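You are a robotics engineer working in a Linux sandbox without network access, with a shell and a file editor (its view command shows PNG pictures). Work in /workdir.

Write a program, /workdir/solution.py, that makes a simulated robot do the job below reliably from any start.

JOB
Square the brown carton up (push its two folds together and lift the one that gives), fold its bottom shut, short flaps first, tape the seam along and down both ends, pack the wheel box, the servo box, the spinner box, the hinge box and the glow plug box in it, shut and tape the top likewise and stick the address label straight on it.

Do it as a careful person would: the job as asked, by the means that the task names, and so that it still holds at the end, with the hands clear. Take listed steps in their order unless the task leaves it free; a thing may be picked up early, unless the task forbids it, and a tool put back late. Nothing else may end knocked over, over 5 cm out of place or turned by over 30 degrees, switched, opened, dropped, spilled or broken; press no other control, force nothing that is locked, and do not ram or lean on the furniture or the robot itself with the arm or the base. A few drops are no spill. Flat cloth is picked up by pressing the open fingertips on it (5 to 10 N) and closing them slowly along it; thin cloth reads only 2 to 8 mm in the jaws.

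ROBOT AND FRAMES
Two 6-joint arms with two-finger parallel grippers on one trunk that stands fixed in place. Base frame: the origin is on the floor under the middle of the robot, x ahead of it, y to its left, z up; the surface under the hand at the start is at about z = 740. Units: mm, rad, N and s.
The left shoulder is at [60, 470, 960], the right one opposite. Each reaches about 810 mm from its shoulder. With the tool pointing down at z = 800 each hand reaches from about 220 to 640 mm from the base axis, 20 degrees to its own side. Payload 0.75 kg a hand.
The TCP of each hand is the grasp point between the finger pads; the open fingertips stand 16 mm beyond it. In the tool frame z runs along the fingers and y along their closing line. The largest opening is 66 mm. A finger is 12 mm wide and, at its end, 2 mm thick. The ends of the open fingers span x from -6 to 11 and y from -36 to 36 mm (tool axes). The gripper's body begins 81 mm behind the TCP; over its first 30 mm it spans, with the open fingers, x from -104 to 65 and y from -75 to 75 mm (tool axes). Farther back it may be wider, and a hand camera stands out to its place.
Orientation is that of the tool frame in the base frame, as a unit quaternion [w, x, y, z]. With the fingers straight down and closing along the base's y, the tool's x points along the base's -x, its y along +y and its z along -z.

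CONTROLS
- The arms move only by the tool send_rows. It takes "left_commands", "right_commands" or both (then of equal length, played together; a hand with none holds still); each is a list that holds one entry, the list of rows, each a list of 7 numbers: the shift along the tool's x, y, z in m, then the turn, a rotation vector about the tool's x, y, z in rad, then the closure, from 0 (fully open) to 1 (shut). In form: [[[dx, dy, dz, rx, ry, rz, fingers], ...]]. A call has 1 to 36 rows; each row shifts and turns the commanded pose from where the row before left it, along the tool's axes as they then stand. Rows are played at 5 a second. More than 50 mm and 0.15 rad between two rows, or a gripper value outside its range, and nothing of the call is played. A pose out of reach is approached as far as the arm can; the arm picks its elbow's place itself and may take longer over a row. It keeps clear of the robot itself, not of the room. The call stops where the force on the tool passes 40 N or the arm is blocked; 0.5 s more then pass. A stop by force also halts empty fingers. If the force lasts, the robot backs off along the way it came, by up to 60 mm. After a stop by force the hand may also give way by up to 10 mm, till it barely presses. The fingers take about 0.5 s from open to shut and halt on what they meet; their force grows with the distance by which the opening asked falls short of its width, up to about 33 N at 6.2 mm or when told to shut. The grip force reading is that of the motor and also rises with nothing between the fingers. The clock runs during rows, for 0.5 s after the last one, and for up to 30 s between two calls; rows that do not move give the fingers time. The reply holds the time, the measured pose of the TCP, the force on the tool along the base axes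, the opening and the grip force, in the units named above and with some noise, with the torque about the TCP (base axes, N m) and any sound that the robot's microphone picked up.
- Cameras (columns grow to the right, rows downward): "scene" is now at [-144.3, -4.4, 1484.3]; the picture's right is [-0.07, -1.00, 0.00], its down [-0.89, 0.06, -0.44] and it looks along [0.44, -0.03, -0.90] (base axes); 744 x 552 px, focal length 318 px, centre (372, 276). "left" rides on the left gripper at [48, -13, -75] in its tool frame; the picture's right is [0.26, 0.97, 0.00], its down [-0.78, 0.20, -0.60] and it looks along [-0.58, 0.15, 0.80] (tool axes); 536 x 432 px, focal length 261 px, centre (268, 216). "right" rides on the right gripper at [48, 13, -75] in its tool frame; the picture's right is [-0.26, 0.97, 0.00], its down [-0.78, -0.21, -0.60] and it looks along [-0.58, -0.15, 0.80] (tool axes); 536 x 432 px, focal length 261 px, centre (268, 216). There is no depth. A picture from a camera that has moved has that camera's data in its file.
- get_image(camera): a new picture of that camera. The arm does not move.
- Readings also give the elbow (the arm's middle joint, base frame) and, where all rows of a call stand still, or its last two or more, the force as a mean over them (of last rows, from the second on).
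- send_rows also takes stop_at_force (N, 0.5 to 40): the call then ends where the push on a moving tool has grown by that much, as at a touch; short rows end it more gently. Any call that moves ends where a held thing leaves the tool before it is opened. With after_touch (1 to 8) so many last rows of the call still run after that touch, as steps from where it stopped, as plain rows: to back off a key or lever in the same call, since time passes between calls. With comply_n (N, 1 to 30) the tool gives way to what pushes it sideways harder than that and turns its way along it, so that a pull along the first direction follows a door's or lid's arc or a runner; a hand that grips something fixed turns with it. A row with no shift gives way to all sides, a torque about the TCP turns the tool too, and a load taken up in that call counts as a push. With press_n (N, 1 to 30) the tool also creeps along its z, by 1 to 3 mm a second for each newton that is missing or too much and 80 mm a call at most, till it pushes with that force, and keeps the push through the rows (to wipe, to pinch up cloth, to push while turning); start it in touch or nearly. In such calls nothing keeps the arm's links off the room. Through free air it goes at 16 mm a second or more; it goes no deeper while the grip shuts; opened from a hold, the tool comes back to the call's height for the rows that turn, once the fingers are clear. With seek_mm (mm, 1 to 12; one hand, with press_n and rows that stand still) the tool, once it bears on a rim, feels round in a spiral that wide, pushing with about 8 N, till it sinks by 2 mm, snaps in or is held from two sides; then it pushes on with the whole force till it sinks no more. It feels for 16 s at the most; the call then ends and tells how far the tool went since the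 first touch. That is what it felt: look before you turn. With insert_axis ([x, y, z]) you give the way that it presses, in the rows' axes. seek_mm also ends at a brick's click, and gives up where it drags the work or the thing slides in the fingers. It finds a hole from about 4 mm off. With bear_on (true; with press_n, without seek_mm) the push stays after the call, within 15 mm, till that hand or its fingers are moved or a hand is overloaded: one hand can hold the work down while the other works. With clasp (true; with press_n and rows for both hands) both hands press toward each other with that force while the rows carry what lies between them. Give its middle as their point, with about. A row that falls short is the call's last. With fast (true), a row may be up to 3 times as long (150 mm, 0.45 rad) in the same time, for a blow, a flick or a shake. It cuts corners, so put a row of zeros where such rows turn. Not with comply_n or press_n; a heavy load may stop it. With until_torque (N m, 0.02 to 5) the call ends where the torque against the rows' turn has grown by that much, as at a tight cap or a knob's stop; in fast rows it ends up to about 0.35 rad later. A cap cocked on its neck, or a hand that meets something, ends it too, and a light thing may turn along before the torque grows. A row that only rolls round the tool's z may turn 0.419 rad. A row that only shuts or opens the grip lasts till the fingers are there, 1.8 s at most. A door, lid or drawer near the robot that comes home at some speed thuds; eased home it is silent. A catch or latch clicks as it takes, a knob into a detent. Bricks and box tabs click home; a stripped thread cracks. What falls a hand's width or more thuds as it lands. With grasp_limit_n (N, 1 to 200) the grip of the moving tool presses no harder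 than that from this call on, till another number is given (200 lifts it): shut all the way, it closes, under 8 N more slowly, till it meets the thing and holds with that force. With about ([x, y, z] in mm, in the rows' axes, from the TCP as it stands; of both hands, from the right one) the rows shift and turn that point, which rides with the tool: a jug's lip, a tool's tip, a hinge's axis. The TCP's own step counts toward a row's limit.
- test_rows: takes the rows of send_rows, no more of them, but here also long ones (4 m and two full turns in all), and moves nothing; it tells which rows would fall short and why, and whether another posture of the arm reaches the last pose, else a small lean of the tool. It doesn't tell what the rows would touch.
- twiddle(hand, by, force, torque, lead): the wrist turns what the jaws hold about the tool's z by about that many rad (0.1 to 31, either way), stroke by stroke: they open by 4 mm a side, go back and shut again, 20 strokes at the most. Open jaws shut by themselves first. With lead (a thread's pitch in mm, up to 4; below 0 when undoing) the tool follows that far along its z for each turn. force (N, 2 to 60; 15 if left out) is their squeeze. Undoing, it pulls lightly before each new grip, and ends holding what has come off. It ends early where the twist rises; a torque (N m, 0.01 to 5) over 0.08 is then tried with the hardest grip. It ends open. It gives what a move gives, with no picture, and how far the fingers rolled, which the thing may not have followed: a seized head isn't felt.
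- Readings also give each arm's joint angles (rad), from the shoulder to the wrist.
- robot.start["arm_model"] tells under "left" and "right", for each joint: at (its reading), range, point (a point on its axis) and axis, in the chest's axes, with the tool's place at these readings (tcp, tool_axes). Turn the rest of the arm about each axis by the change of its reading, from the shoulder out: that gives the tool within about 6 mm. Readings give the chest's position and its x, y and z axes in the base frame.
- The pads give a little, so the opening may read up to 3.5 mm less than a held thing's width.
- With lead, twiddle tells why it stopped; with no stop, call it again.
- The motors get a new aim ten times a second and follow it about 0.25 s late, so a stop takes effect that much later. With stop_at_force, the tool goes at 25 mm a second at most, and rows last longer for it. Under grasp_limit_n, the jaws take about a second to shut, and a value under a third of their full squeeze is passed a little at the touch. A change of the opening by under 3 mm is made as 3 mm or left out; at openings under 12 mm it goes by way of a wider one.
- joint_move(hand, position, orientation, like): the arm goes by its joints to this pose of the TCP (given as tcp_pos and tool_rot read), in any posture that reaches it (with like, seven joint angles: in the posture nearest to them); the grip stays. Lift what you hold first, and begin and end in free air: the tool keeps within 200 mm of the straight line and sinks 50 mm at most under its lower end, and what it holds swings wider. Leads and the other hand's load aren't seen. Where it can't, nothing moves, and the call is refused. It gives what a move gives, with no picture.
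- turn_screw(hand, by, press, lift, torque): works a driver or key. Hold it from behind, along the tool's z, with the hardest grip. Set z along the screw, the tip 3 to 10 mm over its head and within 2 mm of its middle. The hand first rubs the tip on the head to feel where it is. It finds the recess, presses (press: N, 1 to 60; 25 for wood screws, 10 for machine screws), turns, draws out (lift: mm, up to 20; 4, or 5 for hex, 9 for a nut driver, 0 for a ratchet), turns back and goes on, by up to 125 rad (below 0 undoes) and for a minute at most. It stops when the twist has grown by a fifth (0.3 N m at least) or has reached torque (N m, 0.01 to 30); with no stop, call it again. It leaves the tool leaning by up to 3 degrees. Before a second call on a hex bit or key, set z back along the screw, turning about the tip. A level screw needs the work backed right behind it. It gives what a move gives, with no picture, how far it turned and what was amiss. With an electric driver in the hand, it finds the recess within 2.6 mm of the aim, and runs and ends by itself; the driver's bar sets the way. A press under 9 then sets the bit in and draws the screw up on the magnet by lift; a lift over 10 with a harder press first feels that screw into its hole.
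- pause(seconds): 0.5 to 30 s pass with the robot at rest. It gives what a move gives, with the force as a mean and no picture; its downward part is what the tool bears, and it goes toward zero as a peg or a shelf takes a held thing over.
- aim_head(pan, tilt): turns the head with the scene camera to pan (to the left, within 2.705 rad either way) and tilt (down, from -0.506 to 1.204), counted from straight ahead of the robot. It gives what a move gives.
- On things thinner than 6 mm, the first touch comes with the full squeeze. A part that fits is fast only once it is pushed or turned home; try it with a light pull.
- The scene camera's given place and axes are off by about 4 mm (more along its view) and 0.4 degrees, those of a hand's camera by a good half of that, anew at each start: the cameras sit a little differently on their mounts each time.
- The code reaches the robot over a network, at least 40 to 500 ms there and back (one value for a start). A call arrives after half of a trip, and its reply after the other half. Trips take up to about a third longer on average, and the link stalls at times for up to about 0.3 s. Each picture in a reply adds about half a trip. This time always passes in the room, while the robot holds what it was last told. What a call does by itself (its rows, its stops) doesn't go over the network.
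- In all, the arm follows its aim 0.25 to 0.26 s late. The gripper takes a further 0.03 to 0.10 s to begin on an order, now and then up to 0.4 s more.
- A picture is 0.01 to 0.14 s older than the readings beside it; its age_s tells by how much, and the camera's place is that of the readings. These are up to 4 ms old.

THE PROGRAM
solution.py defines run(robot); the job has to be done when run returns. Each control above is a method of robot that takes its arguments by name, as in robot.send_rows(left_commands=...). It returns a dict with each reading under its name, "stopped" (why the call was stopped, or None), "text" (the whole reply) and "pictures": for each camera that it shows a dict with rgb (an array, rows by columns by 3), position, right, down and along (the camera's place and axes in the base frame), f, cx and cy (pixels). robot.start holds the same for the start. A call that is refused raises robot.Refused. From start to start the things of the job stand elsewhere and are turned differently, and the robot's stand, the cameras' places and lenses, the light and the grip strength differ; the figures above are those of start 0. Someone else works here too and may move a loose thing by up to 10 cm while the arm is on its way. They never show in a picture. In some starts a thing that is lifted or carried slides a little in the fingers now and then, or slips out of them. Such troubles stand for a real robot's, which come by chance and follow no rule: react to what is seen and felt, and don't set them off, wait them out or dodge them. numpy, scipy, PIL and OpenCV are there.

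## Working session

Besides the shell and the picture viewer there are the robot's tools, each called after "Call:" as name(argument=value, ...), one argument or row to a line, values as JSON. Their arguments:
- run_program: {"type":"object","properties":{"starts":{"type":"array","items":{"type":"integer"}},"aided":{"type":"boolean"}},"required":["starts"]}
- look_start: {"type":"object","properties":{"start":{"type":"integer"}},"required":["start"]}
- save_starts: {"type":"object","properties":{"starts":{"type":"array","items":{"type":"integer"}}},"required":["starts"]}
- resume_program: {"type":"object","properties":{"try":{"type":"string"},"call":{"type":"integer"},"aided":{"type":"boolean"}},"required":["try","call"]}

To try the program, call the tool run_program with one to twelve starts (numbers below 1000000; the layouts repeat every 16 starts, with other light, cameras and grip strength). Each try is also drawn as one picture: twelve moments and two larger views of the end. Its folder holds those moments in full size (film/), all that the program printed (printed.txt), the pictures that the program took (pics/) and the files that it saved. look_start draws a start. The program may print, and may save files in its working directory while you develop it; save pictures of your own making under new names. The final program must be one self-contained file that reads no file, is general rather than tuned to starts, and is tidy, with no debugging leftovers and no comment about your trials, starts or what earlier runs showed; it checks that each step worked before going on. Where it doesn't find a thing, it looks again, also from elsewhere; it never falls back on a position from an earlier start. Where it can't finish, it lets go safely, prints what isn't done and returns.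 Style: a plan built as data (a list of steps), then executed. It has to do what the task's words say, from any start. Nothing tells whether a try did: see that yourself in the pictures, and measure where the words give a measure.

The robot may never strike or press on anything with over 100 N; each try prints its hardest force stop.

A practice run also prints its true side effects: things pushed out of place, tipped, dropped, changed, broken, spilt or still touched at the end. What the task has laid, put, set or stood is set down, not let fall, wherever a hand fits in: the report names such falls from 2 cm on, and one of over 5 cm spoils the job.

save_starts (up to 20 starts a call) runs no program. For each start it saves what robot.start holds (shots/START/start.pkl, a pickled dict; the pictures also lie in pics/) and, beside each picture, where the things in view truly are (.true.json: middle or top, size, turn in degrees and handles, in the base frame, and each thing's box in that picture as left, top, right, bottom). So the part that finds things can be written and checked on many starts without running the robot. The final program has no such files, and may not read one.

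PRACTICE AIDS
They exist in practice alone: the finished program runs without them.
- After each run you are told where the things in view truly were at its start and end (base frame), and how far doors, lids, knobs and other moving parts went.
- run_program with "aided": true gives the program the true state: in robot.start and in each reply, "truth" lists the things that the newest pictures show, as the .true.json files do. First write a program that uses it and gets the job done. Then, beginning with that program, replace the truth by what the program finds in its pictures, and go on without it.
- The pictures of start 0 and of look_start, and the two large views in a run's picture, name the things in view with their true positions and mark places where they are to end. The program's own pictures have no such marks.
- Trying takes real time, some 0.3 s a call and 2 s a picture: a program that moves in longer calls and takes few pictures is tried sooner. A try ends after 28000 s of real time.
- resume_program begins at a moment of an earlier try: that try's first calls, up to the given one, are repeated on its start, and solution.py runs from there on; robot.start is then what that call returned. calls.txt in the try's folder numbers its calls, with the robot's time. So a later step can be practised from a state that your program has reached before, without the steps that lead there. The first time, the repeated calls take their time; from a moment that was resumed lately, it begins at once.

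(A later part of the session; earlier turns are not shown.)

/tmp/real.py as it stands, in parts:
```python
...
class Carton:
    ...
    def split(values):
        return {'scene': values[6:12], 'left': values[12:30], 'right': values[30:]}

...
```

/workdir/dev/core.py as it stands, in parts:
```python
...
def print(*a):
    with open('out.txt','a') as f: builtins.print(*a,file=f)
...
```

```bash
cd /workdir; tools/over 96 | cut -c1-230
```

```text
## 096_start80
 [7 take the tape] gun (([ -3.4, 0.3, -40.2]), ([ 0. , 11.3, -0. ]))
 [8 tape the bottom] tape [222 220 222 218 219 216 215 219 219 218 214 198 198 188 189]
 [9 put the tape] gun (([ 1.2, -4.6, -13.9]), ([ 0. , 4.8, -0. ]))
 [10 make sure of] tape [146 141 140 131]
 [21 take the tape] gun (([ -3.9, -1.4, -40.4]), ([-0. , 12.9, -0. ]))
 [21 take the tape] CHECK FAILED take the tape gun for the top
 [21 take the tape] gun (([ -5.1, -0.6, -45.6]), ([ 0. , 14.1, 0. ]))
 [21 take the tape] CHECK FAILED take the tape gun for the top
 [21 take the tape] gun (([ -5.2, -0.6, -46.4]), ([-0. , 14.2, 0. ]))
 [21 take the tape] CHECK FAILED take the tape gun for the top
 [21 take the tape]GAVE UP take the tape gun for the top it has not worked
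## 096_start83
 [7 take the tape] gun (([ 0.2, -1. , -7.7]), ([ 0. , 0.2, -0. ]))
 [8 tape the bottom] tape [217 0 213 209 211 208 209 208 211 209 212 209 203 208 206]
 [9 put the tape] gun (([-0.2, -2. , -1.3]), ([0. , 0.7, 0. ]))
 [10 make sure of] tape [145 143 152 141]
 [21 take the tape] gun (([ -0.8, -0.3, -19.7]), ([-0. , 3.3, 0. ]))
 [22 tape the top] tape [213 211 215 211 211 208 211 208 208 209 215 214 213 210 206]
 [23 put the tape] gun (([ 0.1, -1.6, 1.6]), ([0., 0., 0.]))
 [24 make sure of] tape [151 153 169 177]
 [25 take the label] held 4.29328311839644 1.1945999222684442 -0.16890192978643864 1.0
 [26 stick it on] on -1.007166757550518 34.53866161021699 0.022734935156161356 1.0
 [27 take the hands]END 320 819s
## 096_start84
 [7 take the tape] TROUBLE a move was cut short: stopped in row 6 (right hand): the held thing left the tool; the commanded pose is now the measured one
 [7 take the tape] CHECK FAILED take the tape gun for the bottom
 [7 take the tape] gun (([ 0.8, -6.1, -29.4]), ([-0. , 8.9, 0. ]))
 [8 tape the bottom] tape [ 0 219 214 220 215 216 216 214 216 217 216 106 100 101 101]
 [8 tape the bottom] CHECK FAILED tape the bottom
 [8 tape the bottom] gun (([ 3.2, -8. , -14.3]), ([-0. , 5.3, 0. ]))
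 [8 tape the bottom] tape [218 216 213 216 213 216 217 213 217 216 217 107 100 100 101]
 [8 tape the bottom] CHECK FAILED tape the bottom
 [8 tape the bottom] gun (([ 0.3, 0.3, 14.5]), ([-0. , -1.9, 0. ]))
 [8 tape the bottom] tape [209 206 202 198 193 188 182 178 170 158 150 137 135 133 130]
 [9 put the tape] gun False
 [10 make sure of] tape [104 105 97 99]
 [10 make sure of] CHECK FAILED make sure of the bottom tape's hidden end
 [10 make sure of] TROUBLE no way is found for the work with the gun
 [10 make sure of] tape [100 102 97 95]
 [10 make sure of] CHECK FAILED make sure of the bottom tape's hidden end
 [10 make sure of] TROUBLE no way is found for the work with the gun
 [10 make sure of] tape [ 94 101 97 94]
 [10 make sure of] CHECK FAILED make sure of the bottom tape's hidden end
 [10 make sure of]GAVE UP make sure of the bottom tape's hidden end no way is found for the work with the gun
## 096_start85
 [3 square the carton] TROUBLE a move was cut short: stopped in row 15 (left hand): the force on the tool passed its limit at 45 N (the readings are from after the stop);
 [3 square the carton] TROUBLE a move was cut short: stopped in row 32 (left hand): the force on the tool passed its limit at 43 N (the readings are from after the stop);
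 [3 square the carton] CHECK FAILED square the carton up
 [6 fold the long] CHECK FAILED fold the long bottom flaps
 [6 fold the long] CHECK FAILED fold the long bottom flaps
 [7 take the tape] gun (([-0.8, 4.4, -1.8]), ([-0. , -0.8, 0. ]))
 [8 tape the bottom] TROUBLE the carton keeps turning up elsewhere
 [8 tape the bottom] tape [ 93 94 97 97 98 96 95 99 94 95 104 92 93 104 100]
 [8 tape the bottom] CHECK FAILED tape the bottom
 [8 tape the bottom] gun (([ 0.6, 2.1, -0.8]), ([ 0. , 0.1, -0. ]))
 [8 tape the bottom] TROUBLE no way is found for the hold beside the seam
 [8 tape the bottom] TROUBLE the carton is not to be seen
 [8 tape the bottom] gun (([-1.8, -1.7, 30.9]), ([ 0. , -9.4, -0. ]))
 [8 tape the bottom] TROUBLE the carton is not to be seen
 [8 tape the bottom] TROUBLE the carton is not to be seen
 [8 tape the bottom]GAVE UP tape the bottom the carton is not to be seen
## 096_start86
 [7 take the tape] gun (([-0.6, 1.7, -7.1]), ([-0. , 1.6, -0. ]))
 [8 tape the bottom] tape [227 227 215 216 216 212 216 214 214 213 216 200 190 186 192]
 [9 put the tape] gun (([-0.1, -0.7, -3.8]), ([-0. , 1.4, -0. ]))
 [10 make sure of] tape [154 148 144 151]
 [21 take the tape] gun (([-1.2, 2.3, -3.5]), ([ 0. , 0.4, -0. ]))
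 [22 tape the top] tape [217 218 217 219 222 221 216 214 211 215 221 198 200 205 207]
 [23 put the tape] gun (([-0.5, -0.4, -3.9]), ([-0. , 1.3, -0. ]))
 [24 make sure of] tape [159 163 174 179]
 [25 take the label] held 2.682425117957257 3.5959436377477534 0.9967485220046218 1.0
 [26 stick it on] on -0.8469209789939094 34.90184093161781 -0.08155922710787168 1.0
 [27 take the hands]END 360 800s
## 096_start87
 [7 take the tape] gun (([ 0.2, 1.7, -12.7]), ([ 0. , 2.1, -0. ]))
 [8 tape the bottom] tape [222 0 0 0 214 216 213 215 212 216 215 198 192 191 191]
 [9 put the tape] gun (([ 0.3, -2.2, -3.3]), ([ 0. , 1.3, -0. ]))
 [10 make sure of] tape [144 141 140 140]
 [21 take the tape] gun (([-0.2, 1. , 1.9]), ([ 0. , -1.8, 0. ]))
 [22 tape the top] tape [220 216 213 219 214 214 215 216 216 212 215 190 187 186 185]
 [23 put the tape] gun (([ 0. , -1.8, -2.7]), ([-0. , 1.2, -0. ]))
 [24 make sure of] tape [139 142 141 148]
 [25 take the label] held -1.6846111798018693 -0.16760883000035148 0.3503483895580335 1.0
 [26 stick it on] on 1.2264904362932136 33.230915653751 0.04358639912620696 1.0
 [27 take the hands]END 305 688s
## 096_start88
 [3 square the carton] TROUBLE a move was cut short: stopped in row 8 (left hand): the force on the tool passed its limit at 40 N (the readings are from after the stop); 
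 [3 square the carton] CHECK FAILED square the carton up
 [3 square the carton] TROUBLE a move was cut short: stopped in row 8 (left hand): the force on the tool passed its limit at 40 N (the readings are from after the stop); 
 [3 square the carton] CHECK FAILED square the carton up
 [7 take the tape] gun (([-1. , 3.8, -7.7]), ([0., 0., 0.]))
 [8 tape the bottom] tape [225 0 0 0 215 216 213 216 215 215 215 203 199 199 198]
 [9 put the tape] gun (([ 0.3, -1.9, 0.7]), ([-0. , 0.4, 0. ]))
 [10 make sure of] tape [141 139 135 144]
 [21 take the tape] gun (([-1.1, 3.7, -1.7]), ([-0. , -1.9, 0. ]))
 [22 tape the top] tape [222 219 218 216 216 214 214 215 216 218 215 194 191 189 187]
 [23 put the tape] gun (([ 1.4, -2.7, -0.4]), ([ 0. , 0.6, -0. ]))
 [24 make sure of] tape [135 135 137 147]
 [25 take the label] held -0.9327436709293233 3.083926732776806 0.5010151444019694 1.0
 [26 stick it on] on 0.022179953335990987 34.66819595112697 -0.44877873443492694 1.0
 [27 take the hands]END 353 805s
## 096_start89
 [7 take the tape] gun (([-1.3, 4.1, -3.1]), ([-0. , -0.5, 0. ]))
 [8 tape the bottom] tape [224 220 0 0 214 217 211 213 213 212 214 202 195 195 194]
 [9 put the tape] gun (([ 0.4, -2.1, 0. ]), ([ 0. , 0.2, -0. ]))
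 [10 make sure of] tape [145 141 139 138]
 [21 take the tape] gun (([-1. , 4.4, -0.2]), ([ 0. , -1.8, -0. ]))
 [22 tape the top] tape [222 213 216 221 211 215 214 213 215 215 215 192 195 196 192]
 [23 put the tape] gun (([-0.5, -0.1, 0.3]), ([ 0. , 0.2, -0. ]))
 [24 make sure of] tape [138 137 146 149]
 [25 take the label] held -1.2132340128129524 0.5940275519090329 0.5533757358346432 1.0
 [26 stick it on] on -1.2856654230401459 34.65555091199424 -0.1483844012893537 1.0
 [27 take the hands]END 324 721s
## 096_start90
 [3 square the carton] TROUBLE the carton does not give
 [3 square the carton] CHECK FAILED square the carton up
 [3 square the carton] TROUBLE the fingers have missed the spinner box
 [3 square the carton] CHECK FAILED square the carton up
 [4 stand it bottom] TROUBLE the fingers have missed the flap
 [4 stand it bottom] CHECK FAILED stand it bottom up
 [4 stand it bottom] TROUBLE the fingers have missed the flap
 [4 stand it bottom] CHECK FAILED stand it bottom up
 [4 stand it bottom] TROUBLE the fingers have missed the flap
 [4 stand it bottom] CHECK FAILED stand it bottom up
 [4 stand it bottom]GAVE UP stand it bottom up the fingers have missed the flap
## 096_start92
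 [6 fold the long] TROUBLE the carton is not to be seen
 [6 fold the long] TROUBLE the carton is not to be seen
 [6 fold the long] TROUBLE the carton is not to be seen
 [6 fold the long] TROUBLE the carton is not to be seen
 [6 fold the long] TROUBLE the carton is not to be seen
 [6 fold the long]GAVE UP fold the long bottom flaps the carton is not to be seen
## 096_start94
 [3 square the carton] TROUBLE the carton does not give
 [3 square the carton] CHECK FAILED square the carton up
 [4 stand it bottom] CHECK FAILED stand it bottom up
 [4 stand it bottom] TROUBLE no way is found for the carry by the flaps
 [4 stand it bottom] CHECK FAILED stand it bottom up
 [4 stand it bottom] TROUBLE no way is found for the carry by the flaps
 [4 stand it bottom] CHECK FAILED stand it bottom up
 [4 stand it bottom]GAVE UP stand it bottom up no way is found for the carry by the flaps
## 096_start95
 [3 square the carton] TROUBLE the carton does not give
 [3 square the carton] CHECK FAILED square the carton up
 [7 take the tape] gun (([ -1.6, 0.7, -29.3]), ([-0. , 6.4, -0. ]))
 [8 tape the bottom] tape [220 216 218 212 217 207 210 214 216 213 211 208 200 200 206]
 [9 put the tape] gun (([ 0.1, -1.2, -3.4]), ([ 0. , 1.4, -0. ]))
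 [10 make sure of] tape [155 145 146 162]
 [21 take the tape] TROUBLE a move was cut short: stopped in row 18 (right hand): the held thing left the tool; the commanded pose is now the measured one
 [21 take the tape] CHECK FAILED take the tape gun for the top
 [21 take the tape] TROUBLE the tape gun is not to be seen
 [21 take the tape] CHECK FAILED take the tape gun for the top
 [21 take the tape] TROUBLE the tape gun is not to be seen
 [21 take the tape] CHECK FAILED take the tape gun for the top
 [21 take the tape]GAVE UP take the tape gun for the top the tape gun is not to be seen
```

```bash
cd /workdir && tools/sq 96 | cut -c1-220; grep -h "touch\|excess" runs/096_start*/out.txt | grep -v TEXT | awk '{printf "%s %.1f | ", $1,$2} /excess/{print ""}'; M=1 W=200 tools/brief 96 85 3 4 | head -50
```

```text
80 x301 y -20 |   7.2 F  12  13 | dz 8 e   4 -1.2 F  19  11 | 2 e   6 -1.3 F  25  14 | R e -12  0.2 F -17   0 | e   6 -9.1 F  -2  -5  94
83 x434 y 164 |   6.4 F  10  15 | dz13 e  -1 -1.3 F   0   3 | 6 e  19 -0.9 F  24  14 | R e -20 -3.2 F -23   9 | e   7 -4.9 F   1  -7  87
84 x430 y 152 |   5.8 F  11  18 | dz12 e  -1 -1.0 F   0   2 | 5 e  15 -0.3 F  24  14 | R e -18 -0.7 F -19   8 | e   8 -6.8 F   2  -6  88
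85 x314 y  22 |   6.1 F  16  15 | dz13 e   0 -2.6 F   1   2 | 4 e   8 -0.8 F  27  15 | R e -14  0.2 F -19  -1 | e   7 -8.5 F  -1  -7 STOP 74
86 x353 y -14 |   6.0 F  12  12 | dz12 e   0 -2.6 F   3   2 | 4 e   5 -0.8 F  25  12 | R e -16  1.0 F -14   0 | e   4 -8.7 F  -5  -6  93
87 x401 y 164 |   6.2 F  11  17 | dz13 e  -1 -1.2 F   3   2 | 5 e  15 -1.1 F  26  12 | R e -16 -2.1 F -23  10 | e   8 -5.2 F   2  -7  86
88 x327 y 252 |   8.9 F   0   1 | dz 0 e  -2  8.9 F   0   1 | 0 e  -2  8.9 F   0   1 | R e   0  5.0 F   1   2 | e   0  0.5 F   0  -4 STOP 2
88 x327 y 252 |   6.8 F   2   6 | dz 0 e  -0  6.8 F   2   6 | 0 e  -0  6.8 F   2   6 | R e   1  5.2 F   0   0 | e  -0 -0.0 F   0  -5 STOP 2
88 x327 y 252 |   6.7 F  17  30 | dz13 e  -1  0.3 F   1   3 | 3 e   9  0.5 F  24  18 | R e -11 -0.7 F -21  10 | e   4 -4.5 F   2  -7  86
89 x372 y 180 |   5.3 F  10  15 | dz12 e  -0 -1.3 F   0   2 | 4 e  12 -1.0 F  25  14 | R e -12 -0.8 F -23  14 | e   6 -5.4 F   3  -7  87
90 x479 y  90 |   7.1 F  12  16 | dz 8 e   8 -0.9 F  12   7 | 6 e  20 -0.9 F  24  14 | R e -22 -1.8 F -19   7 | e  16 -8.7 F   5  -2 STOP 0
90 x464 y  77 |   6.8 F  10  13 | dz13 e   0 -6.2 F   4   3 | 5 e  16 -0.5 F  26  15 | R e -22  0.2 F -18   6 | e   9 -8.4 F  -2  -6  87
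92 x482 y 133 |   5.1 F  10  16 | dz12 e   1 -4.6 F   2   3 | 6 e  20 -0.6 F  23  14 | R e -17  0.3 F -20  11 | e   9 -8.6 F   0  -6  85
94 x413 y 239 |   5.0 F  11  22 | dz11 e  -1 -1.4 F   1   2 | 8 e  15 -0.5 F  25  16 | R e -25 -3.3 F -18   5 | e  10 -8.4 F   8  -6 STOP 2
94 x412 y 246 |   4.8 F  10  20 | dz11 e  -0 -0.8 F   1   2 | 4 e  12 -0.6 F  22  18 | R e -17 -2.9 F -17   5 | e   5 -5.8 F   1  -8  86
95 x450 y 223 |   6.8 F   7  16 | dz13 e  -1 -1.3 F   1   2 | 7 e  22 -0.7 F  26  13 | R e -22 -2.2 F -26  12 | e  17 -7.8 F  11  -6 STOP 2
95 x451 y 186 |   6.9 F  10  18 | dz13 e  -0 -1.0 F   1   2 | 6 e  20 -0.6 F  26  13 | R e -20 -0.8 F -23  11 | e   8 -6.1 F   0  -7  85
touch -2.8 | touch -2.5 | excess 15.2 | 
touch -3.6 | touch -2.0 | excess 13.4 | 
touch -4.2 | touch -1.7 | excess 15.9 | 
touch -3.9 | touch -2.3 | excess 15.1 | 
touch -4.0 | touch -1.6 | excess 14.1 | 
touch -3.7 | touch -2.2 | excess 13.5 | 
touch -3.2 | touch -2.2 | excess 11.4 | 
touch -4.6 | touch -2.5 | excess 11.6 | 
touch -2.9 | touch -0.5 | excess 41.0 | 
touch -3.1 | touch -0.8 | excess 18.0 | 
touch -4.8 | touch -2.9 | excess 16.7 | 
touch -5.0 | touch -1.7 | excess 36.5 | 
touch -5.1 | touch -1.7 | excess 15.8 | 
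touch -3.2 | touch -2.1 | excess 37.3 | 
touch -3.0 | touch -2.1 | excess 14.7 | 
== 3 square the carton up (call 58, 78s, cpu 14)
 way push_on_the_folds l {facing: 1, skew: -15, offset: -34} cost 7.4 slack 0.49 q5 0.51 q3 1.62 {}
 way push_on_the_folds r {facing: 1, skew: -15, offset: -34} cost 5.4 slack 0.48 q5 0.74 q3 2.36 {}
 m 59 87s l[552 152 1029] e[-1.4 1.2 -1.6] 0.4 F[-5 5 1] w0.0 g22
 m 61 94s l[314 22 816] e[1.3 0.3 -1] 0.1 F[-4 4 2] w0.0 g21 r[354 -386 814] e[1.4 -0.2 0.4] 0.7 F[1 0 4] w0.0 g21
 m 63 96s l[314 22 746] e[0.3 -0.8 6.1] 0.4 F[-9 16 15] w0.0 g21 r[354 -386 747] e[3.4 -1.4 4.6] 1.1 F[-14 -2 24] w0.0 g21
 touch -3.879325109411866
 touch -2.285846338008355
 m 64 98s l[314 22 759] e[-0.7 0.3 -2.6] 0.3 F[0 1 2] w0.0 g21 r[354 -386 768] e[2.7 -1 -0.4] 0.6 F[-5 0 3] w0.0 g22
 m 65 100s l[316 6 753] e[1.9 5 -0.8] 0.6 F[-8 19 10] w0.0 g22 r[352 -370 760] e[4.8 -8.3 -0.2] 1.3 F[2 -12 1] w0.0 g21
 m 66 101s l[316 3 753] e[2.4 7 -0.8] 0.8 F[-8 22 13] w0.0 g22 r[352 -367 760] e[7.8 -11.4 0.1] 2.0 F[6 -15 -1] w0.0 g21
 m 67 102s l[317 1 753] e[2.6 8.4 -0.8] 1.0 F[-10 27 15] w0.0 g22 r[352 -365 760] e[8.3 -13.5 0.2] 2.5 F[5 -19 -1] w0.0 g21
 m 68 106s l[316 7 761] e[1 6.6 -8.5] 0.9 F[4 -1 -7] w0.0 g20 r[348 -327 858] e[7.2 -5 3.5] 1.6 F[1 -6 -2] w0.0 g21
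 excess 15.089490045068487
 m 69 111s l[322 -31 920] e[13.1 13.9 -13.4] 2.3 F[-1 20 -3] w0.0 g22 r[334 -213 900] e[5.6 -9.3 -3.1] 1.5 F[0 -17 2] w0.0 g22
 TEXT 71 [stopped in row 15 (left hand): the force on the tool passed its limit at 45 N (the readings are from after the stop); the commanded pose is now the measured one]
 TROUBLE a move was cut short: stopped in row 15 (left hand): the force on the tool passed its limit at 45 N (the readings are from after the stop); the commanded pose is now the measured one
 m 71 131s l[309 83 811] e[14.4 -63.2 4.9] 8.1 F[1 0 0] w0.0 g22 r[340 -262 927] e[-5.8 45.9 -30.3] 0.5 F[0 0 0] w0.0 g21
 TEXT 74 [stopped in row 32 (left hand): the force on the tool passed its limit at 43 N (the readings are from after the stop); the commanded pose is now the measured one]
 TROUBLE a move was cut short: stopped in row 32 (left hand): the force on the tool passed its limit at 43 N (the readings are from after the stop); the commanded pose is now the measured one
 m 74 140s l[314 22 816] e[13.9 -6.8 -0.9] 19.7 F[1 -4 0] w0.0 g22 r[354 -386 814] e[-15.1 174.4 90.5] 19.8 F[1 1 3] w0.0 g21
 way push_on_the_folds l {facing: 1, skew: 0, offset: 0} cost 3.2 slack 0.56 q5 0.38 q3 1.76 {}
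 way push_on_the_folds r {facing: -1, skew: 0, offset: 0} cost 2.9 slack 0.91 q5 0.96 q3 1.95 {}
 way push_on_the_folds l {facing: 1, skew: 0, offset: 0} cost 3.2 slack 0.56 q5 0.38 q3 1.76 {}
 way push_on_the_folds r {facing: -1, skew: 0, offset: 0} cost 2.9 slack 0.91 q5 0.96 q3 1.95 {}
 m 75 147s l[344 48 816] e[1.9 -1 13.1] 1.6 F[-1 2 6] w0.0 g22 r[378 -221 964] e[1.8 -1.5 2.2] 0.7 F[-1 0 -4] w0.0 g21
 m 77 149s l[452 99 870] e[-0.5 -0.1 7.6] 0.8 F[6 -5 -3] w0.0 g21
 m 79 154s l[330 420 1080] e[-0.6 0.7 2.4] 0.9 F[7 -2 3] w0.0 g21 r[330 -420 1080] e[-0.2 -3.8 2.6] 0.9 F[1 0 -3] w0.0 g21
 carton lying [440 -54] az -1 corner 89 [-0 1 0 1] sup 0.78
 way push_on_the_folds l {facing: -1, skew: 0, offset: 0} cost 3.8 slack 0.39 q5 0.64 q3 1.35 {}
 way push_on_the_folds r {facing: -1, skew: 0, offset: 0} cost 2.5 slack 0.81 q5 0.91 q3 1.71 {}
 m 81 158s l[445 77 816] e[-1.6 0.9 -3.6] 0.4 F[-6 5 3] w0.0 g21 r[441 -187 964] e[3.2 -3 1.9] 0.4 F[-5 -3 0] w0.0 g21
 m 83 161s l[445 77 763] e[-2 0.1 -2.6] 0.4 F[-6 4 2] w0.0 g22 r[441 -187 911] e[0.3 -1 0.8] 0.3 F[1 -1 3] w0.0 g21
 m 84 166s l[443 -27 926] e[-0.3 -0.1 -3.9] 0.3 F[-6 6 2] w0.0 g21 r[441 -210 905] e[1.8 -1.8 3] 0.6 F[4 2 -2] w0.0 g21
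 m 86 187s l[445 87 817] e[0.3 -0.8 -3.6] 0.2 F[6 -5 -5] w0.0 g21 r[440 -260 932] e[0.8 -0.6 -1.1] 0.5 F[5 1 -4] w0.0 g21
 carton lying [439 -110] az -1 corner 74 [-0 1 0 0] sup 0.89
 CHECK FAILED square the carton up
 way push_on_the_folds l {facing: -1, skew: 0, offset: 0} cost 3.4 slack 0.35 q5 0.65 q3 1.35 {}
 way push_on_the_folds r {facing: -1, skew: 0, offset: 0} cost 2.1 slack 0.82 q5 0.98 q3 1.84 {}
 way push_on_the_folds l {facing: -1, skew: 0, offset: 0} cost 3.4 slack 0.35 q5 0.65 q3 1.35 {}
 way push_on_the_folds r {facing: -1, skew: 0, offset: 0} cost 2.1 slack 0.82 q5 0.98 q3 1.84 {}
 m 88 190s l[445 39 816] e[-1 0 -3.9] 0.1 F[-8 6 1] w0.0 g21 r[438 -262 959] e[0.4 -2.1 0.4] 0.3 F[0 -1 -4] w0.0 g21
 m 90 193s l[445 39 763] e[-1.8 -0.4 -2.7] 0.3 F[-7 5 4] w0.0 g21 r[438 -262 906] e[0.6 -1.1 0.3] 0.7 F[2 0 3] w0.0 g22
 m 91 199s l[443 -27 926] e[-0.2 1.2 -6.9] 0.6 F[-7 6 1] w0.0 g21 r[439 -210 905] e[2.2 -2.3 0.9] 0.9 F[1 0 2] w0.0 g21
 m 93 220s l[446 87 817] e[1 0.1 -2.4] 0.3 F[6 -4 -4] w0.0 g21 r[438 -260 932] e[0.9 -1.4 -1.2] 0.8 F[6 0 -3] w0.0 g21
 carton lying [440 -131] az -1 corner 81 [-0 1 0 0] sup 0.85
== 4 stand it bottom up (call 94, 220s, cpu 21)
 way lift_by_the_flap r {tilt: 15, lag: 10, swerve: 10, facing: -1} cost 7.3 slack 0.63 q5 0.35 q3 0.90 {}
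 m 95 226s r[283 -139 906] e[1.7 -1 3.1] 1.2 F[0 1 1] w43.5 g0
 m 97 227s r[330 -131 894] e[1.2 -0.3 2.3] 0.9 F[-2 -4 3] w43.5 g0
```

```bash
cd /workdir && for s in 90 94 95; do M=1 W=170 tools/brief 96 $s 3 4 | sed 's/ w0.0 g2.//g' | head -42 | grep -v "way \|== 4"; done | head -110
```

```text
== 3 square the carton up (call 69, 111s, cpu 15)
 m 70 120s r[608 -420 1032] e[-0.2 -0.8 0.6] 0.1 F[0 1 2] w0.0 g18
 m 72 125s l[479 90 816] e[0.7 8.6 -8] 0.4 F[-7 5 2] r[495 -319 814] e[1.4 0.8 -0.2] 0.3 F[-5 0 2] w0.0 g18
 m 74 128s l[479 90 746] e[4.9 1.6 7.1] 0.7 F[-12 12 16] r[495 -319 747] e[1.5 0.8 6.4] 0.7 F[-16 -3 16] w0.0 g18
 touch -2.873282459234474
 touch -0.4679512476192258
 m 75 130s l[479 90 760] e[0.8 4.5 -6.7] 0.7 F[0 2 6] r[495 -319 770] e[1.7 0.1 1] 0.2 F[-5 -1 4] w0.0 g18
 m 76 132s l[480 74 754] e[7.5 8.5 -0.9] 0.5 F[-10 12 7] r[494 -303 760] e[3.8 -6.4 -1.3] 1.0 F[-5 -7 3] w0.0 g18
 m 77 133s l[481 69 754] e[10.3 12.4 -0.9] 0.8 F[-10 17 10] r[494 -299 760] e[6.1 -12 -1.6] 1.4 F[-6 -11 5] w0.0 g18
 m 78 134s l[481 66 754] e[12.2 14.9 -1.1] 1.0 F[-13 20 12] r[494 -295 760] e[8.1 -15.9 -1.8] 1.9 F[-5 -15 7] w0.0 g18
 m 79 136s l[481 64 754] e[13 15.9 -1] 1.1 F[-10 19 11] r[494 -294 760] e[9.1 -17.8 -1.7] 2.2 F[-1 -14 5] w0.0 g18
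 m 80 137s l[481 61 754] e[14.2 17.9 -0.9] 1.0 F[-7 22 15] r[493 -291 760] e[10.3 -20.7 -1.9] 2.7 F[-3 -19 8] w0.0 g17
 m 81 138s l[481 60 754] e[14.3 19.5 -0.9] 1.0 F[-10 24 14] r[493 -289 760] e[10.8 -22.3 -1.8] 2.7 F[-3 -19 7] w0.0 g18
 m 82 142s l[480 75 762] e[10 15.9 -8.7] 1.1 F[8 5 -2] r[492 -261 858] e[11.5 -23.5 2.7] 2.9 F[-1 -17 0] w0.0 g19
 excess 41.02156828087584
 TROUBLE the carton does not give
 m 86 157s l[479 90 816] e[-6.7 -9.3 -1.1] 0.9 F[0 -8 -5] r[495 -319 814] e[-2.4 9.8 -2.3] 0.8 F[6 9 -5]
 carton lying [555 -105] az 3 corner 0 [1 -1 -0 0] sup 0.70
 CHECK FAILED square the carton up
 TEXT 88 [heard: thud]
 m 88 172s l[553 260 858] e[1.1 0.5 -0.7] 0.3 F[-11 4 -1] w57.9 g0
 m 90 174s l[548 251 815] e[0.8 3.2 -0.5] 0.4 F[2 0 3] w61.8 g0
 m 91 175s l[548 251 815] e[-1 -0.2 -1.1] 0.5 F[-11 4 0] w61.8 g0
 m 92 176s l[548 251 815] e[0.2 0.6 -1.1] 0.5 F[-2 0 -5] w61.8 g0
 m 93 178s l[540 242 777] e[-2.1 -2.1 -2.3] 0.2 F[2 -1 3] w61.8 g0
 m 94 180s l[540 242 777] e[-3.3 -2.6 -4.1] 0.5 F[4 0 2]
 TROUBLE the fingers have missed the spinner box
 m 97 188s l[553 260 858] e[1.9 -1 -1.8] 0.4 F[0 0 -4] w57.6 g0 r[495 -319 814] e[0.1 0.3 -1.4] 0.2 F[-3 0 2] w0.0 g18
 carton lying [513 -124] az 5 corner 0 [1 -1 0 0] sup 1.00
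 CHECK FAILED square the carton up
 m 99 200s l[464 77 816] e[-0.2 -0.6 -1.4] 0.1 F[2 -1 3] w0.0 g19 r[493 -332 814] e[0.1 -0.1 -1.3] 0.5 F[-4 2 0] w0.0 g18
 m 101 203s l[464 77 746] e[0.5 -3 6.8] 0.4 F[-11 10 13] r[493 -332 747] e[1.3 -0.2 6] 1.1 F[-16 -4 20] w0.0 g18
 touch -3.149119647229554
== 3 square the carton up (call 35, 40s, cpu 12)
 m 36 53s l[566 338 978] e[0.3 0.4 -0.2] 0.1 F[0 -1 2]
 m 38 58s r[673 -326 1093] e[-2.7 -0.7 -2] 0.4 F[-7 -2 1]
 m 40 62s l[413 239 816] e[-3.3 0.9 -0.4] 0.5 F[-1 0 2] r[517 -158 814] e[-0.7 -1.2 -1.7] 0.4 F[-10 -4 2]
 m 42 64s l[413 239 746] e[2.1 -1.8 5] 1.0 F[-16 11 22] r[517 -158 747] e[-0.2 0 5.3] 0.5 F[-16 -9 12]
 touch -4.976822693691247
 touch -1.665089390754133
 m 43 67s l[413 239 757] e[-0.2 -0.7 -1.4] 0.3 F[-2 1 2] r[517 -158 768] e[-1 0.6 -1.5] 0.6 F[-7 -3 4]
 m 44 68s l[417 224 752] e[2.6 4.1 -0.7] 0.4 F[-9 10 9] r[513 -143 762] e[3.8 -6.2 -2.6] 0.8 F[-8 -9 4]
 m 45 70s l[419 218 752] e[3.1 8.1 -0.6] 0.6 F[-10 14 10] r[511 -137 761] e[7.3 -12.1 -3.3] 1.4 F[-7 -13 4]
 m 46 71s l[420 214 752] e[4.4 10.6 -0.5] 0.8 F[-12 18 13] r[510 -134 761] e[10.8 -17.2 -3] 1.7 F[-7 -16 5]
 m 47 72s l[420 212 752] e[4.3 12.4 -0.5] 0.8 F[-12 19 14] r[510 -132 761] e[12.1 -19.2 -3.2] 1.9 F[-1 -14 6]
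 m 48 73s l[421 211 752] e[5.1 13.6 -0.5] 1.1 F[-13 21 14] r[509 -130 761] e[13.9 -21.7 -3.3] 2.2 F[-6 -19 5]
 m 49 74s l[421 209 752] e[5.4 14 -0.4] 1.2 F[-11 21 14] r[509 -128 761] e[14.6 -23.1 -3.3] 2.3 F[-5 -17 5]
 m 50 75s l[421 208 752] e[5.3 15.2 -0.5] 1.1 F[-14 25 16] r[509 -127 761] e[15.6 -24.7 -3.3] 2.3 F[-4 -18 5]
 m 51 78s l[417 224 759] e[0.3 10.2 -8.4] 1.5 F[3 8 -6] r[502 -101 860] e[16.9 -23 -2.8] 2.5 F[1 -12 -1]
 excess 36.47007875270913
 TROUBLE the carton does not give
 m 55 93s l[413 239 816] e[1.1 1.1 -0.8] 0.1 F[-1 1 -5] r[517 -158 814] e[0.2 -2.4 -6.2] 0.6 F[7 3 -4]
 TEXT 57 [heard: thud]
 m 57 99s l[506 258 887] e[2.3 -1.6 -1.1] 0.4 F[1 -1 -3]
 m 59 103s r[675 -233 1041] e[0.2 1.9 -5.6] 0.5 F[9 4 -4]
 m 61 108s l[330 420 1080] e[0.7 2.5 -1.4] 0.9 F[0 -1 -3] r[330 -420 1080] e[-2.2 1.2 1.7] 0.6 F[6 2 2]
 carton lying [491 56] az 17 corner 2 [-0 0 0 0] sup 0.93
 CHECK FAILED square the carton up
 m 63 115s l[562 346 975] e[1 2.5 -0.3] 0.4 F[0 0 1]
 m 65 120s r[667 -324 1075] e[-0.3 -1.9 -2.1] 0.2 F[-6 -3 1]
 m 67 123s l[412 246 816] e[0.3 -0.6 1.3] 0.5 F[2 0 1] r[529 -147 814] e[0.9 -1.3 -1.8] 0.3 F[-8 -3 2]
 m 69 126s l[412 246 746] e[3 -2.7 4.8] 0.9 F[-14 10 20] r[529 -147 747] e[2.3 0.9 5.3] 0.5 F[-17 -9 14]
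 touch -5.0904664251806935
 touch -1.6799929122164485
 m 70 128s l[412 246 757] e[-1.4 -0.2 -0.8] 0.3 F[-2 1 2] r[529 -147 768] e[0.8 0 -0.6] 0.3 F[-8 -2 4]
 m 71 130s l[416 230 752] e[2.1 4.5 -0.5] 0.4 F[-8 10 9] r[524 -131 761] e[3.5 -7.3 -1.9] 0.5 F[-6 -10 4]
 m 72 131s l[418 225 752] e[1.7 9.1 -0.6] 0.7 F[-11 16 11] r[522 -126 761] e[8.5 -13 -2.5] 1.3 F[-9 -13 4]
 m 73 132s l[419 221 752] e[1.7 11.9 -0.6] 0.8 F[-18 22 18] r[521 -122 761] e[10.7 -17.1 -2.9] 1.5 F[-7 -17 5]
 m 74 136s l[416 231 759] e[-0.6 5 -5.8] 0.8 F[4 1 -8] r[512 -90 859] e[5.8 -9.9 -4.8] 1.1 F[1 -6 -3]
== 3 square the carton up (call 47, 83s, cpu 13)
 m 48 92s l[611 356 1037] e[-1.7 -0.7 -0.5] 0.4 F[1 -1 1] w0.0 g19
 m 50 98s r[608 -347 1014] e[-0.6 -0.3 0.4] 0.3 F[0 1 2]
 m 52 102s l[450 223 816] e[-0 0.6 -2.3] 0.4 F[-2 0 2] w0.0 g19 r[449 -188 814] e[0.4 0.1 -0.5] 0.4 F[1 0 2]
 m 54 105s l[450 223 746] e[1.6 -1.9 6.8] 0.8 F[-12 7 16] w0.0 g18 r[449 -188 747] e[1.8 1.8 4.8] 0.9 F[-11 -7 13]
 touch -3.182920394895177
 touch -2.077202069121654
 m 55 108s l[450 223 759] e[-1.1 -0.8 -1.3] 0.3 F[-2 1 2] w0.0 g19 r[449 -188 768] e[0.8 0.9 0.6] 0.4 F[-6 -2 2]
 m 56 110s l[450 207 753] e[2.8 5.2 -0.6] 0.6 F[-7 9 4] w0.0 g18 r[449 -172 759] e[3.4 -5.2 -1.3] 0.6 F[-6 -9 3]
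 m 57 111s l[450 200 753] e[5.2 11.4 -0.6] 0.8 F[-8 15 8] w0.0 g18 r[449 -165 759] e[6.6 -11.8 -1.5] 1.3 F[-7 -16 5]
 m 58 113s l[450 196 753] e[7.4 15.6 -0.6] 1.2 F[-9 20 10] w0.0 g18 r[449 -161 759] e[9 -16 -1.6] 1.7 F[-8 -21 9]
 m 59 114s l[450 193 753] e[9.3 17.8 -0.4] 1.6 F[-9 19 8] r[449 -158 759] e[9.7 -18.3 -1.8] 1.8 F[-7 -20 8]
 m 60 115s l[450 190 753] e[9.7 20.8 -0.5] 1.7 F[-9 23 12] r[449 -155 759] e[12.6 -20.6 -2.2] 2.2 F[-8 -23 11]
 m 61 117s l[450 188 753] e[10.4 22.5 -0.7] 1.7 F[-10 26 13] r[449 -154 759] e[12.6 -22.1 -2.2] 2.1 F[-10 -26 12]
 m 62 120s l[450 208 761] e[5.7 17.2 -7.8] 1.2 F[6 11 -6] w0.0 g18 r[449 -129 857] e[14.2 -19.9 -2.6] 2.1 F[-1 -19 -1]
 excess 37.29271596987661
 TROUBLE the carton does not give
 m 66 136s l[450 223 816] e[0.9 0.7 0.3] 0.4 F[-2 0 -4] w0.0 g18 r[449 -188 814] e[0 -0.5 -3.1] 0.4 F[4 1 -4]
 carton lying [478 -18] az 2 corner 2 [0 -0 0 0] sup 0.99
 CHECK FAILED square the carton up
 m 68 142s l[529 327 848] e[-0.8 0.3 -1.4] 0.2 F[-9 2 0] w60.9 g0
 m 70 144s l[521 317 805] e[0.6 0.4 -1.6] 0.4 F[2 0 2] w64.9 g0
 m 71 145s l[521 317 805] e[-1.5 -0.2 -3.9] 0.3 F[9 -2 -3] w64.9 g0
 m 72 147s l[521 317 805] e[-0.5 0.2 -0.8] 0.6 F[-2 0 -2] w64.9 g0
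 m 73 149s l[514 308 767] e[-1.3 -0.1 -0.7] 0.5 F[2 0 2] w64.9 g0
 m 74 150s l[514 308 767] e[-1.4 -0.5 -1.1] 0.4 F[3 0 7] w43.9 g26
 m 75 152s l[514 308 817] e[-1 0.2 -1.1] 0.5 F[-1 1 -4] w43.9 g26
 m 76 154s l[516 329 767] e[-2.5 0 -0.9] 0.3 F[3 0 1] w43.9 g26
 m 77 156s l[516 329 767] e[-2.3 0.3 -1.6] 0.5 F[2 0 1] w53.0 g0
 m 78 158s l[528 345 834] e[-1.6 -0.2 -0.5] 0.5 F[-2 0 -4] w53.0 g0
 m 79 162s l[451 186 816] e[-1.5 -0.4 -0] 0.5 F[2 -1 3] r[461 -224 814] e[-1.2 1 -6.4] 0.7 F[3 1 0]
 m 81 166s l[451 186 746] e[-1.6 -1.3 6.9] 0.5 F[-14 10 18] r[461 -224 747] e[1.7 2.9 4.8] 0.8 F[-11 -6 13]
 touch -3.013246086363665
 touch -2.124116882602266
 m 82 168s l[451 186 759] e[-2.4 -0.2 -1] 0.2 F[0 1 2] r[461 -224 768] e[1.7 0.5 0.1] 0.2 F[-5 -3 3]
```

```bash
cd /workdir && cat > tools/sq2 <<'E'
#!/usr/bin/env python3
# squaring: right tip height above its touch level at first contact / last push; left the same; outcome
import sys,glob,re
for run in sys.argv[1:]:
  for d in sorted(glob.glob(f'/workdir/runs/{int(run):03d}_start*')):
    try: t=open(d+'/out.txt').read()
    except Exception: continue
    if '== 3 ' not in t: continue
    t=t.split('== 3 ')[1].split('== 4 ')[0]
    for part in t.split('CHECK FAILED'):
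        M=[[list(map(float,re.findall(r'-?\d+\.?\d*',h))) for h in re.split(r' r\[',l.split('l[')[1])] for l in part.split('\n') if l.startswith('    m') and ' l[' in l and ' r[' in l]
        k=[i for i,m in enumerate(M) if m[0][2]<761 and m[1][2]<775]
        if len(k)<2 or 'push_on' not in part: continue
        z=lambda m,j:m[j][2]+m[j][5]
        P=[i for i in k[1:] if M[i][0][2]<757]
        if not P: continue
        a,b,c=M[k[0]],M[P[0]],M[P[-1]]
        print(d[-11:],'R touch F%2d  first %.1f last %.1f'%(a[1][9],z(b,1)-z(a,1),z(c,1)-z(a,1)),'| L touch F%2d %.1f'%(a[0][9],z(c,0)-z(a,0)),'| push L%d R%d lag %d n%d'%(c[0][8],c[1][8],c[0][4]-c[1][4],len(P)),(re.findall(r'excess (\d+)',part) or [''])[-1],'TROUBLE' if 'TROUBLE' in part else '',(re.findall(r'corner (\d+)',part) or [''])[-1])
E
chmod +x tools/sq2; tools/sq2 $(seq 80 96) | sort -k8,8n | cut -c1-130
```

```text
088_start52 R touch F 7  first 6.9 last 7.1 | L touch F 6 0.0 | push L24 R-19 lag 30 n4   88
088_start53 R touch F 8  first 8.8 last 8.0 | L touch F 3 -0.4 | push L25 R-17 lag 18 n3   88
088_start56 R touch F 7  first 8.2 last 8.2 | L touch F12 2.6 | push L0 R0 lag 17 n1  TROUBLE 2
088_start56 R touch F 9  first 7.6 last 7.6 | L touch F 7 -0.2 | push L1 R1 lag 14 n1  TROUBLE 2
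088_start60 R touch F 9  first 8.6 last 7.5 | L touch F 2 -1.2 | push L22 R-19 lag 40 n7   85
088_start62 R touch F 7  first 6.1 last 4.6 | L touch F 7 -0.2 | push L25 R-15 lag 30 n4   88
088_start62 R touch F 7  first 6.6 last 5.4 | L touch F 3 -0.8 | push L20 R-17 lag 33 n5   2
093_start78 R touch F18  first 3.1 last 2.9 | L touch F19 0.1 | push L22 R-19 lag 34 n5  TROUBLE 2
096_start90 R touch F16  first 5.3 last 4.8 | L touch F16 0.0 | push L24 R-19 lag 41 n6 41 TROUBLE 0
095_start78 R touch F15  first 5.7 last 5.0 | L touch F17 0.3 | push L22 R-17 lag 35 n4 14  87
096_start95 R touch F13  first 5.9 last 5.0 | L touch F16 -0.5 | push L26 R-26 lag 44 n6 37 TROUBLE 2
096_start94 R touch F12  first 7.1 last 5.4 | L touch F22 0.5 | push L25 R-18 lag 39 n7 36 TROUBLE 2
088_start58 R touch F12  first 7.2 last 5.5 | L touch F 6 -0.3 | push L22 R-16 lag 36 n6  TROUBLE 3
093_start78 R touch F15  first 5.7 last 5.5 | L touch F19 0.3 | push L25 R-20 lag 40 n6   86
094_start78 R touch F12  first 5.3 last 5.5 | L touch F19 -0.1 | push L20 R-16 lag 28 n6  TROUBLE 2
095_start78 R touch F10  first 5.9 last 5.5 | L touch F19 -0.2 | push L20 R-17 lag 29 n4 37 TROUBLE 3
096_start83 R touch F19  first 7.6 last 5.8 | L touch F15 -0.3 | push L24 R-23 lag 38 n5 13  87
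096_start94 R touch F14  first 6.8 last 5.8 | L touch F20 0.6 | push L22 R-17 lag 29 n3 15  86
093_start74 R touch F20  first 6.9 last 6.0 | L touch F13 0.2 | push L22 R-16 lag 33 n5   88
096_start87 R touch F18  first 6.6 last 6.1 | L touch F17 -0.3 | push L26 R-23 lag 31 n4 13  86
096_start95 R touch F13  first 8.1 last 6.4 | L touch F18 0.5 | push L26 R-23 lag 39 n5 14  85
088_start49 R touch F10  first 6.8 last 6.6 | L touch F 4 -0.2 | push L21 R-13 lag 17 n2   88
093_start65 R touch F24  first 7.3 last 6.7 | L touch F14 0.3 | push L23 R-17 lag 20 n3   87
088_start63 R touch F11  first 7.2 last 6.8 | L touch F 7 -0.4 | push L22 R-22 lag 36 n5   84
093_start66 R touch F29  first 7.8 last 6.8 | L touch F16 -0.1 | push L24 R-19 lag 26 n3   88
096_start89 R touch F18  first 6.8 last 6.8 | L touch F15 -0.3 | push L25 R-23 lag 23 n3 11  87
088_start56 R touch F10  first 7.0 last 7.0 | L touch F 5 -0.7 | push L24 R-12 lag 13 n1  TROUBLE 2
088_start57 R touch F11  first 7.5 last 7.1 | L touch F 3 -0.9 | push L24 R-22 lag 23 n4   87
096_start84 R touch F16  first 7.3 last 7.1 | L touch F18 -0.1 | push L24 R-19 lag 32 n4 15  88
094_start78 R touch F13  first 7.0 last 7.2 | L touch F14 -0.6 | push L23 R-17 lag 29 n6   86
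096_start92 R touch F13  first 7.6 last 7.2 | L touch F16 0.3 | push L23 R-20 lag 36 n5 16  85
088_start48 R touch F10  first 7.9 last 7.3 | L touch F 4 0.2 | push L27 R-19 lag 18 n3   81
088_start51 R touch F11  first 7.5 last 7.4 | L touch F 6 0.4 | push L23 R-22 lag 37 n6   87
093_start72 R touch F17  first 7.6 last 7.4 | L touch F18 2.1 | push L22 R-20 lag 19 n2   88
093_start77 R touch F24  first 8.1 last 7.5 | L touch F16 0.0 | push L25 R-22 lag 31 n4   91
093_start68 R touch F21  first 7.8 last 7.6 | L touch F12 0.2 | push L22 R-18 lag 31 n5   88
093_start76 R touch F20  first 7.7 last 7.6 | L touch F 8 0.3 | push L24 R-22 lag 41 n7   86
096_start88 R touch F14  first 7.7 last 7.6 | L touch F30 0.8 | push L24 R-21 lag 20 n2 11  86
093_start73 R touch F24  first 8.1 last 7.7 | L touch F20 -0.8 | push L21 R-19 lag 18 n2   88
096_start80 R touch F23  first 7.8 last 7.7 | L touch F13 -0.5 | push L25 R-17 lag 17 n2 15  94
093_start75 R touch F28  first 8.2 last 7.9 | L touch F21 -0.2 | push L24 R-20 lag 25 n4   85
096_start90 R touch F20  first 8.6 last 8.2 | L touch F13 -0.3 | push L26 R-18 lag 37 n4 18  87
088_start54 R touch F11  first 7.3 last 8.3 | L touch F 3 -2.5 | push L22 R-13 lag 21 n4   93
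093_start71 R touch F23  first 8.4 last 8.3 | L touch F15 -0.2 | push L22 R-20 lag 26 n4   81
096_start85 R touch F24  first 8.2 last 8.6 | L touch F15 0.1 | push L27 R-19 lag 21 n3 15 TROUBLE 74
096_start86 R touch F15  first 7.8 last 9.6 | L touch F12 0.2 | push L25 R-14 lag 21 n3 14  93
```

```bash
cd /workdir && for s in 80 83 84 85 86 87 89 92; do grep -A2 excess runs/096_start$s/out.txt | grep " m " | head -2 | sed 's/ w0.0 g2.//g; s/  */ /g' | cut -c1-170; done; ls runs/096_start85/ runs/096_start85/film | head -70 | tr '\n' ' '; sed -n 66,76p runs/096_start85/calls.txt | cut -c1-200
```

```text
 m 62 101s l[302 -41 921] e[ 5.4 6.1 -10.7] 1.4 F[-1 12 -5] w0.0 g14 r[ 305 -224 899] e[ 2.7 -3.6 1. ] 0.7 F[ 2 -8 8] w0.0 g15
 m 64 122s l[299 73 812] e[ 0.5 -1. -2.5] 0.2 F[ 3 -5 -4] w0.0 g14 r[ 306 -274 927] e[-0.7 -0.6 -0.5] 0.5 F[-2 0 -5] w0.0 g15
 m 62 118s l[433 -17 920] e[ 0.9 3.1 -10. ] 1.0 F[ 0 2 -5] r[ 432 -200 901] e[ 1.8 -1.6 0.3] 0.5 F[ 1 -2 4]
 m 64 140s l[433 97 811] e[-0.4 1.6 -2.9] 0.3 F[ 4 -3 -4] r[ 431 -250 928] e[-0.4 0.7 -1.6] 0.5 F[ 6 2 -3]
 m 88 164s l[437 -28 920] e[ 2.6 4.6 -6.4] 0.7 F[-7 8 0] w0.0 g16 r[ 440 -210 900] e[ 1.9 -2.7 0.5] 0.5 F[ 1 -2 4] w0.0 g16
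 m 90 185s l[432 86 811] e[ 0.2 0.7 -2.2] 0.2 F[ 6 -4 -5] w0.0 g16 r[ 442 -260 927] e[-0.2 0.5 1.2] 0.7 F[ 3 1 -4] w0.0 g16
 m 69 111s l[322 -31 920] e[ 13.1 13.9 -13.4] 2.3 F[-1 20 -3] r[ 334 -213 900] e[ 5.6 -9.3 -3.1] 1.5 F[ 0 -17 2]
 m 91 152s l[363 -38 920] e[ 5.2 7. -10.3] 1.3 F[-9 20 1] r[ 416 -212 901] e[ 9. -14.1 -3. ] 1.9 F[ 6 -13 2]
 m 93 173s l[324 69 811] e[ 0.6 -0.4 -3.4] 0.4 F[ 3 -5 -5] r[ 432 -260 928] e[0.3 0.4 0.3] 0.7 F[-3 1 -5]
 m 49 80s l[400 -17 920] e[ 0.2 1. -5.8] 0.6 F[ 0 2 -4] r[ 399 -200 899] e[ 1.2 -1.2 0.1] 0.3 F[ 0 -1 3]
 m 51 101s l[401 97 811] e[-0.7 -0.6 -1.6] 0.4 F[ 6 -5 -4] r[ 398 -250 927] e[-0.4 0.5 -1.2] 0.6 F[ 6 1 -3]
 m 58 96s l[369 -1 919] e[ 2.8 2.2 -4.9] 0.3 F[ 1 3 -5] r[ 366 -184 899] e[ 1.1 -0.7 0.1] 0.3 F[ 1 -2 1]
 m 60 116s l[370 113 810] e[-0. -0.2 -1.7] 0.3 F[ 4 -3 -4] r[ 365 -234 927] e[0.1 0.9 1.6] 0.6 F[ 5 2 -4]
 m 71 118s l[470 -27 919] e[ 1.1 3. -8.8] 1.0 F[-9 7 -1] r[ 452 -209 898] e[ 2.4 -2. 1.6] 0.5 F[-1 -1 4]
 m 73 139s l[479 87 810] e[-0.1 1.1 -4.4] 0.3 F[ 7 -4 -4] r[ 449 -259 926] e[ 0.2 0.7 -1.9] 0.4 F[ 7 1 -3]
runs/096_start85/: calls.txt film film.png out.txt pics printed.txt solution.py state_01.pkl state_02.pkl state_03.pkl state_04.pkl state_05.pkl state_06.pkl state_07.pkl state_08.pkl v001s.pkl v001s.png v018s.pkl v018s.png v019s.pkl v019s.png v020s.pkl v020s.png v021s.pkl v021s.png v022l.pkl v022l.png v023l.pkl v023l.png v024s.pkl v024s.png v025s.pkl v025s.png v026s.pkl v026s.png v027s.pkl v027s.png v028s.pkl v028s.png v029s.pkl v029s.png v030s.pkl v030s.png v031s.pkl v031s.png v032s.pkl v032s.png v033s.pkl v033s.png v034s.pkl v034s.png v035s.pkl v035s.png v036s.pkl v036s.png v037s.pkl v037s.png v038s.pkl v038s.png v039s.pkl v039s.png v040s.pkl v040s.png v041s.pkl v041s.png v042s.pkl v042s.png v043r.pkl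 v043r.png 66 101.1 s send_rows
67 102.0 s send_rows
68 105.5 s send_rows
69 111.3 s send_rows
70 127.8 s pause
71 131.2 s send_rows
72 132.0 s joint_move
73 132.7 s joint_move
74 139.6 s send_rows
75 146.7 s send_rows
76 146.8 s get_image
```

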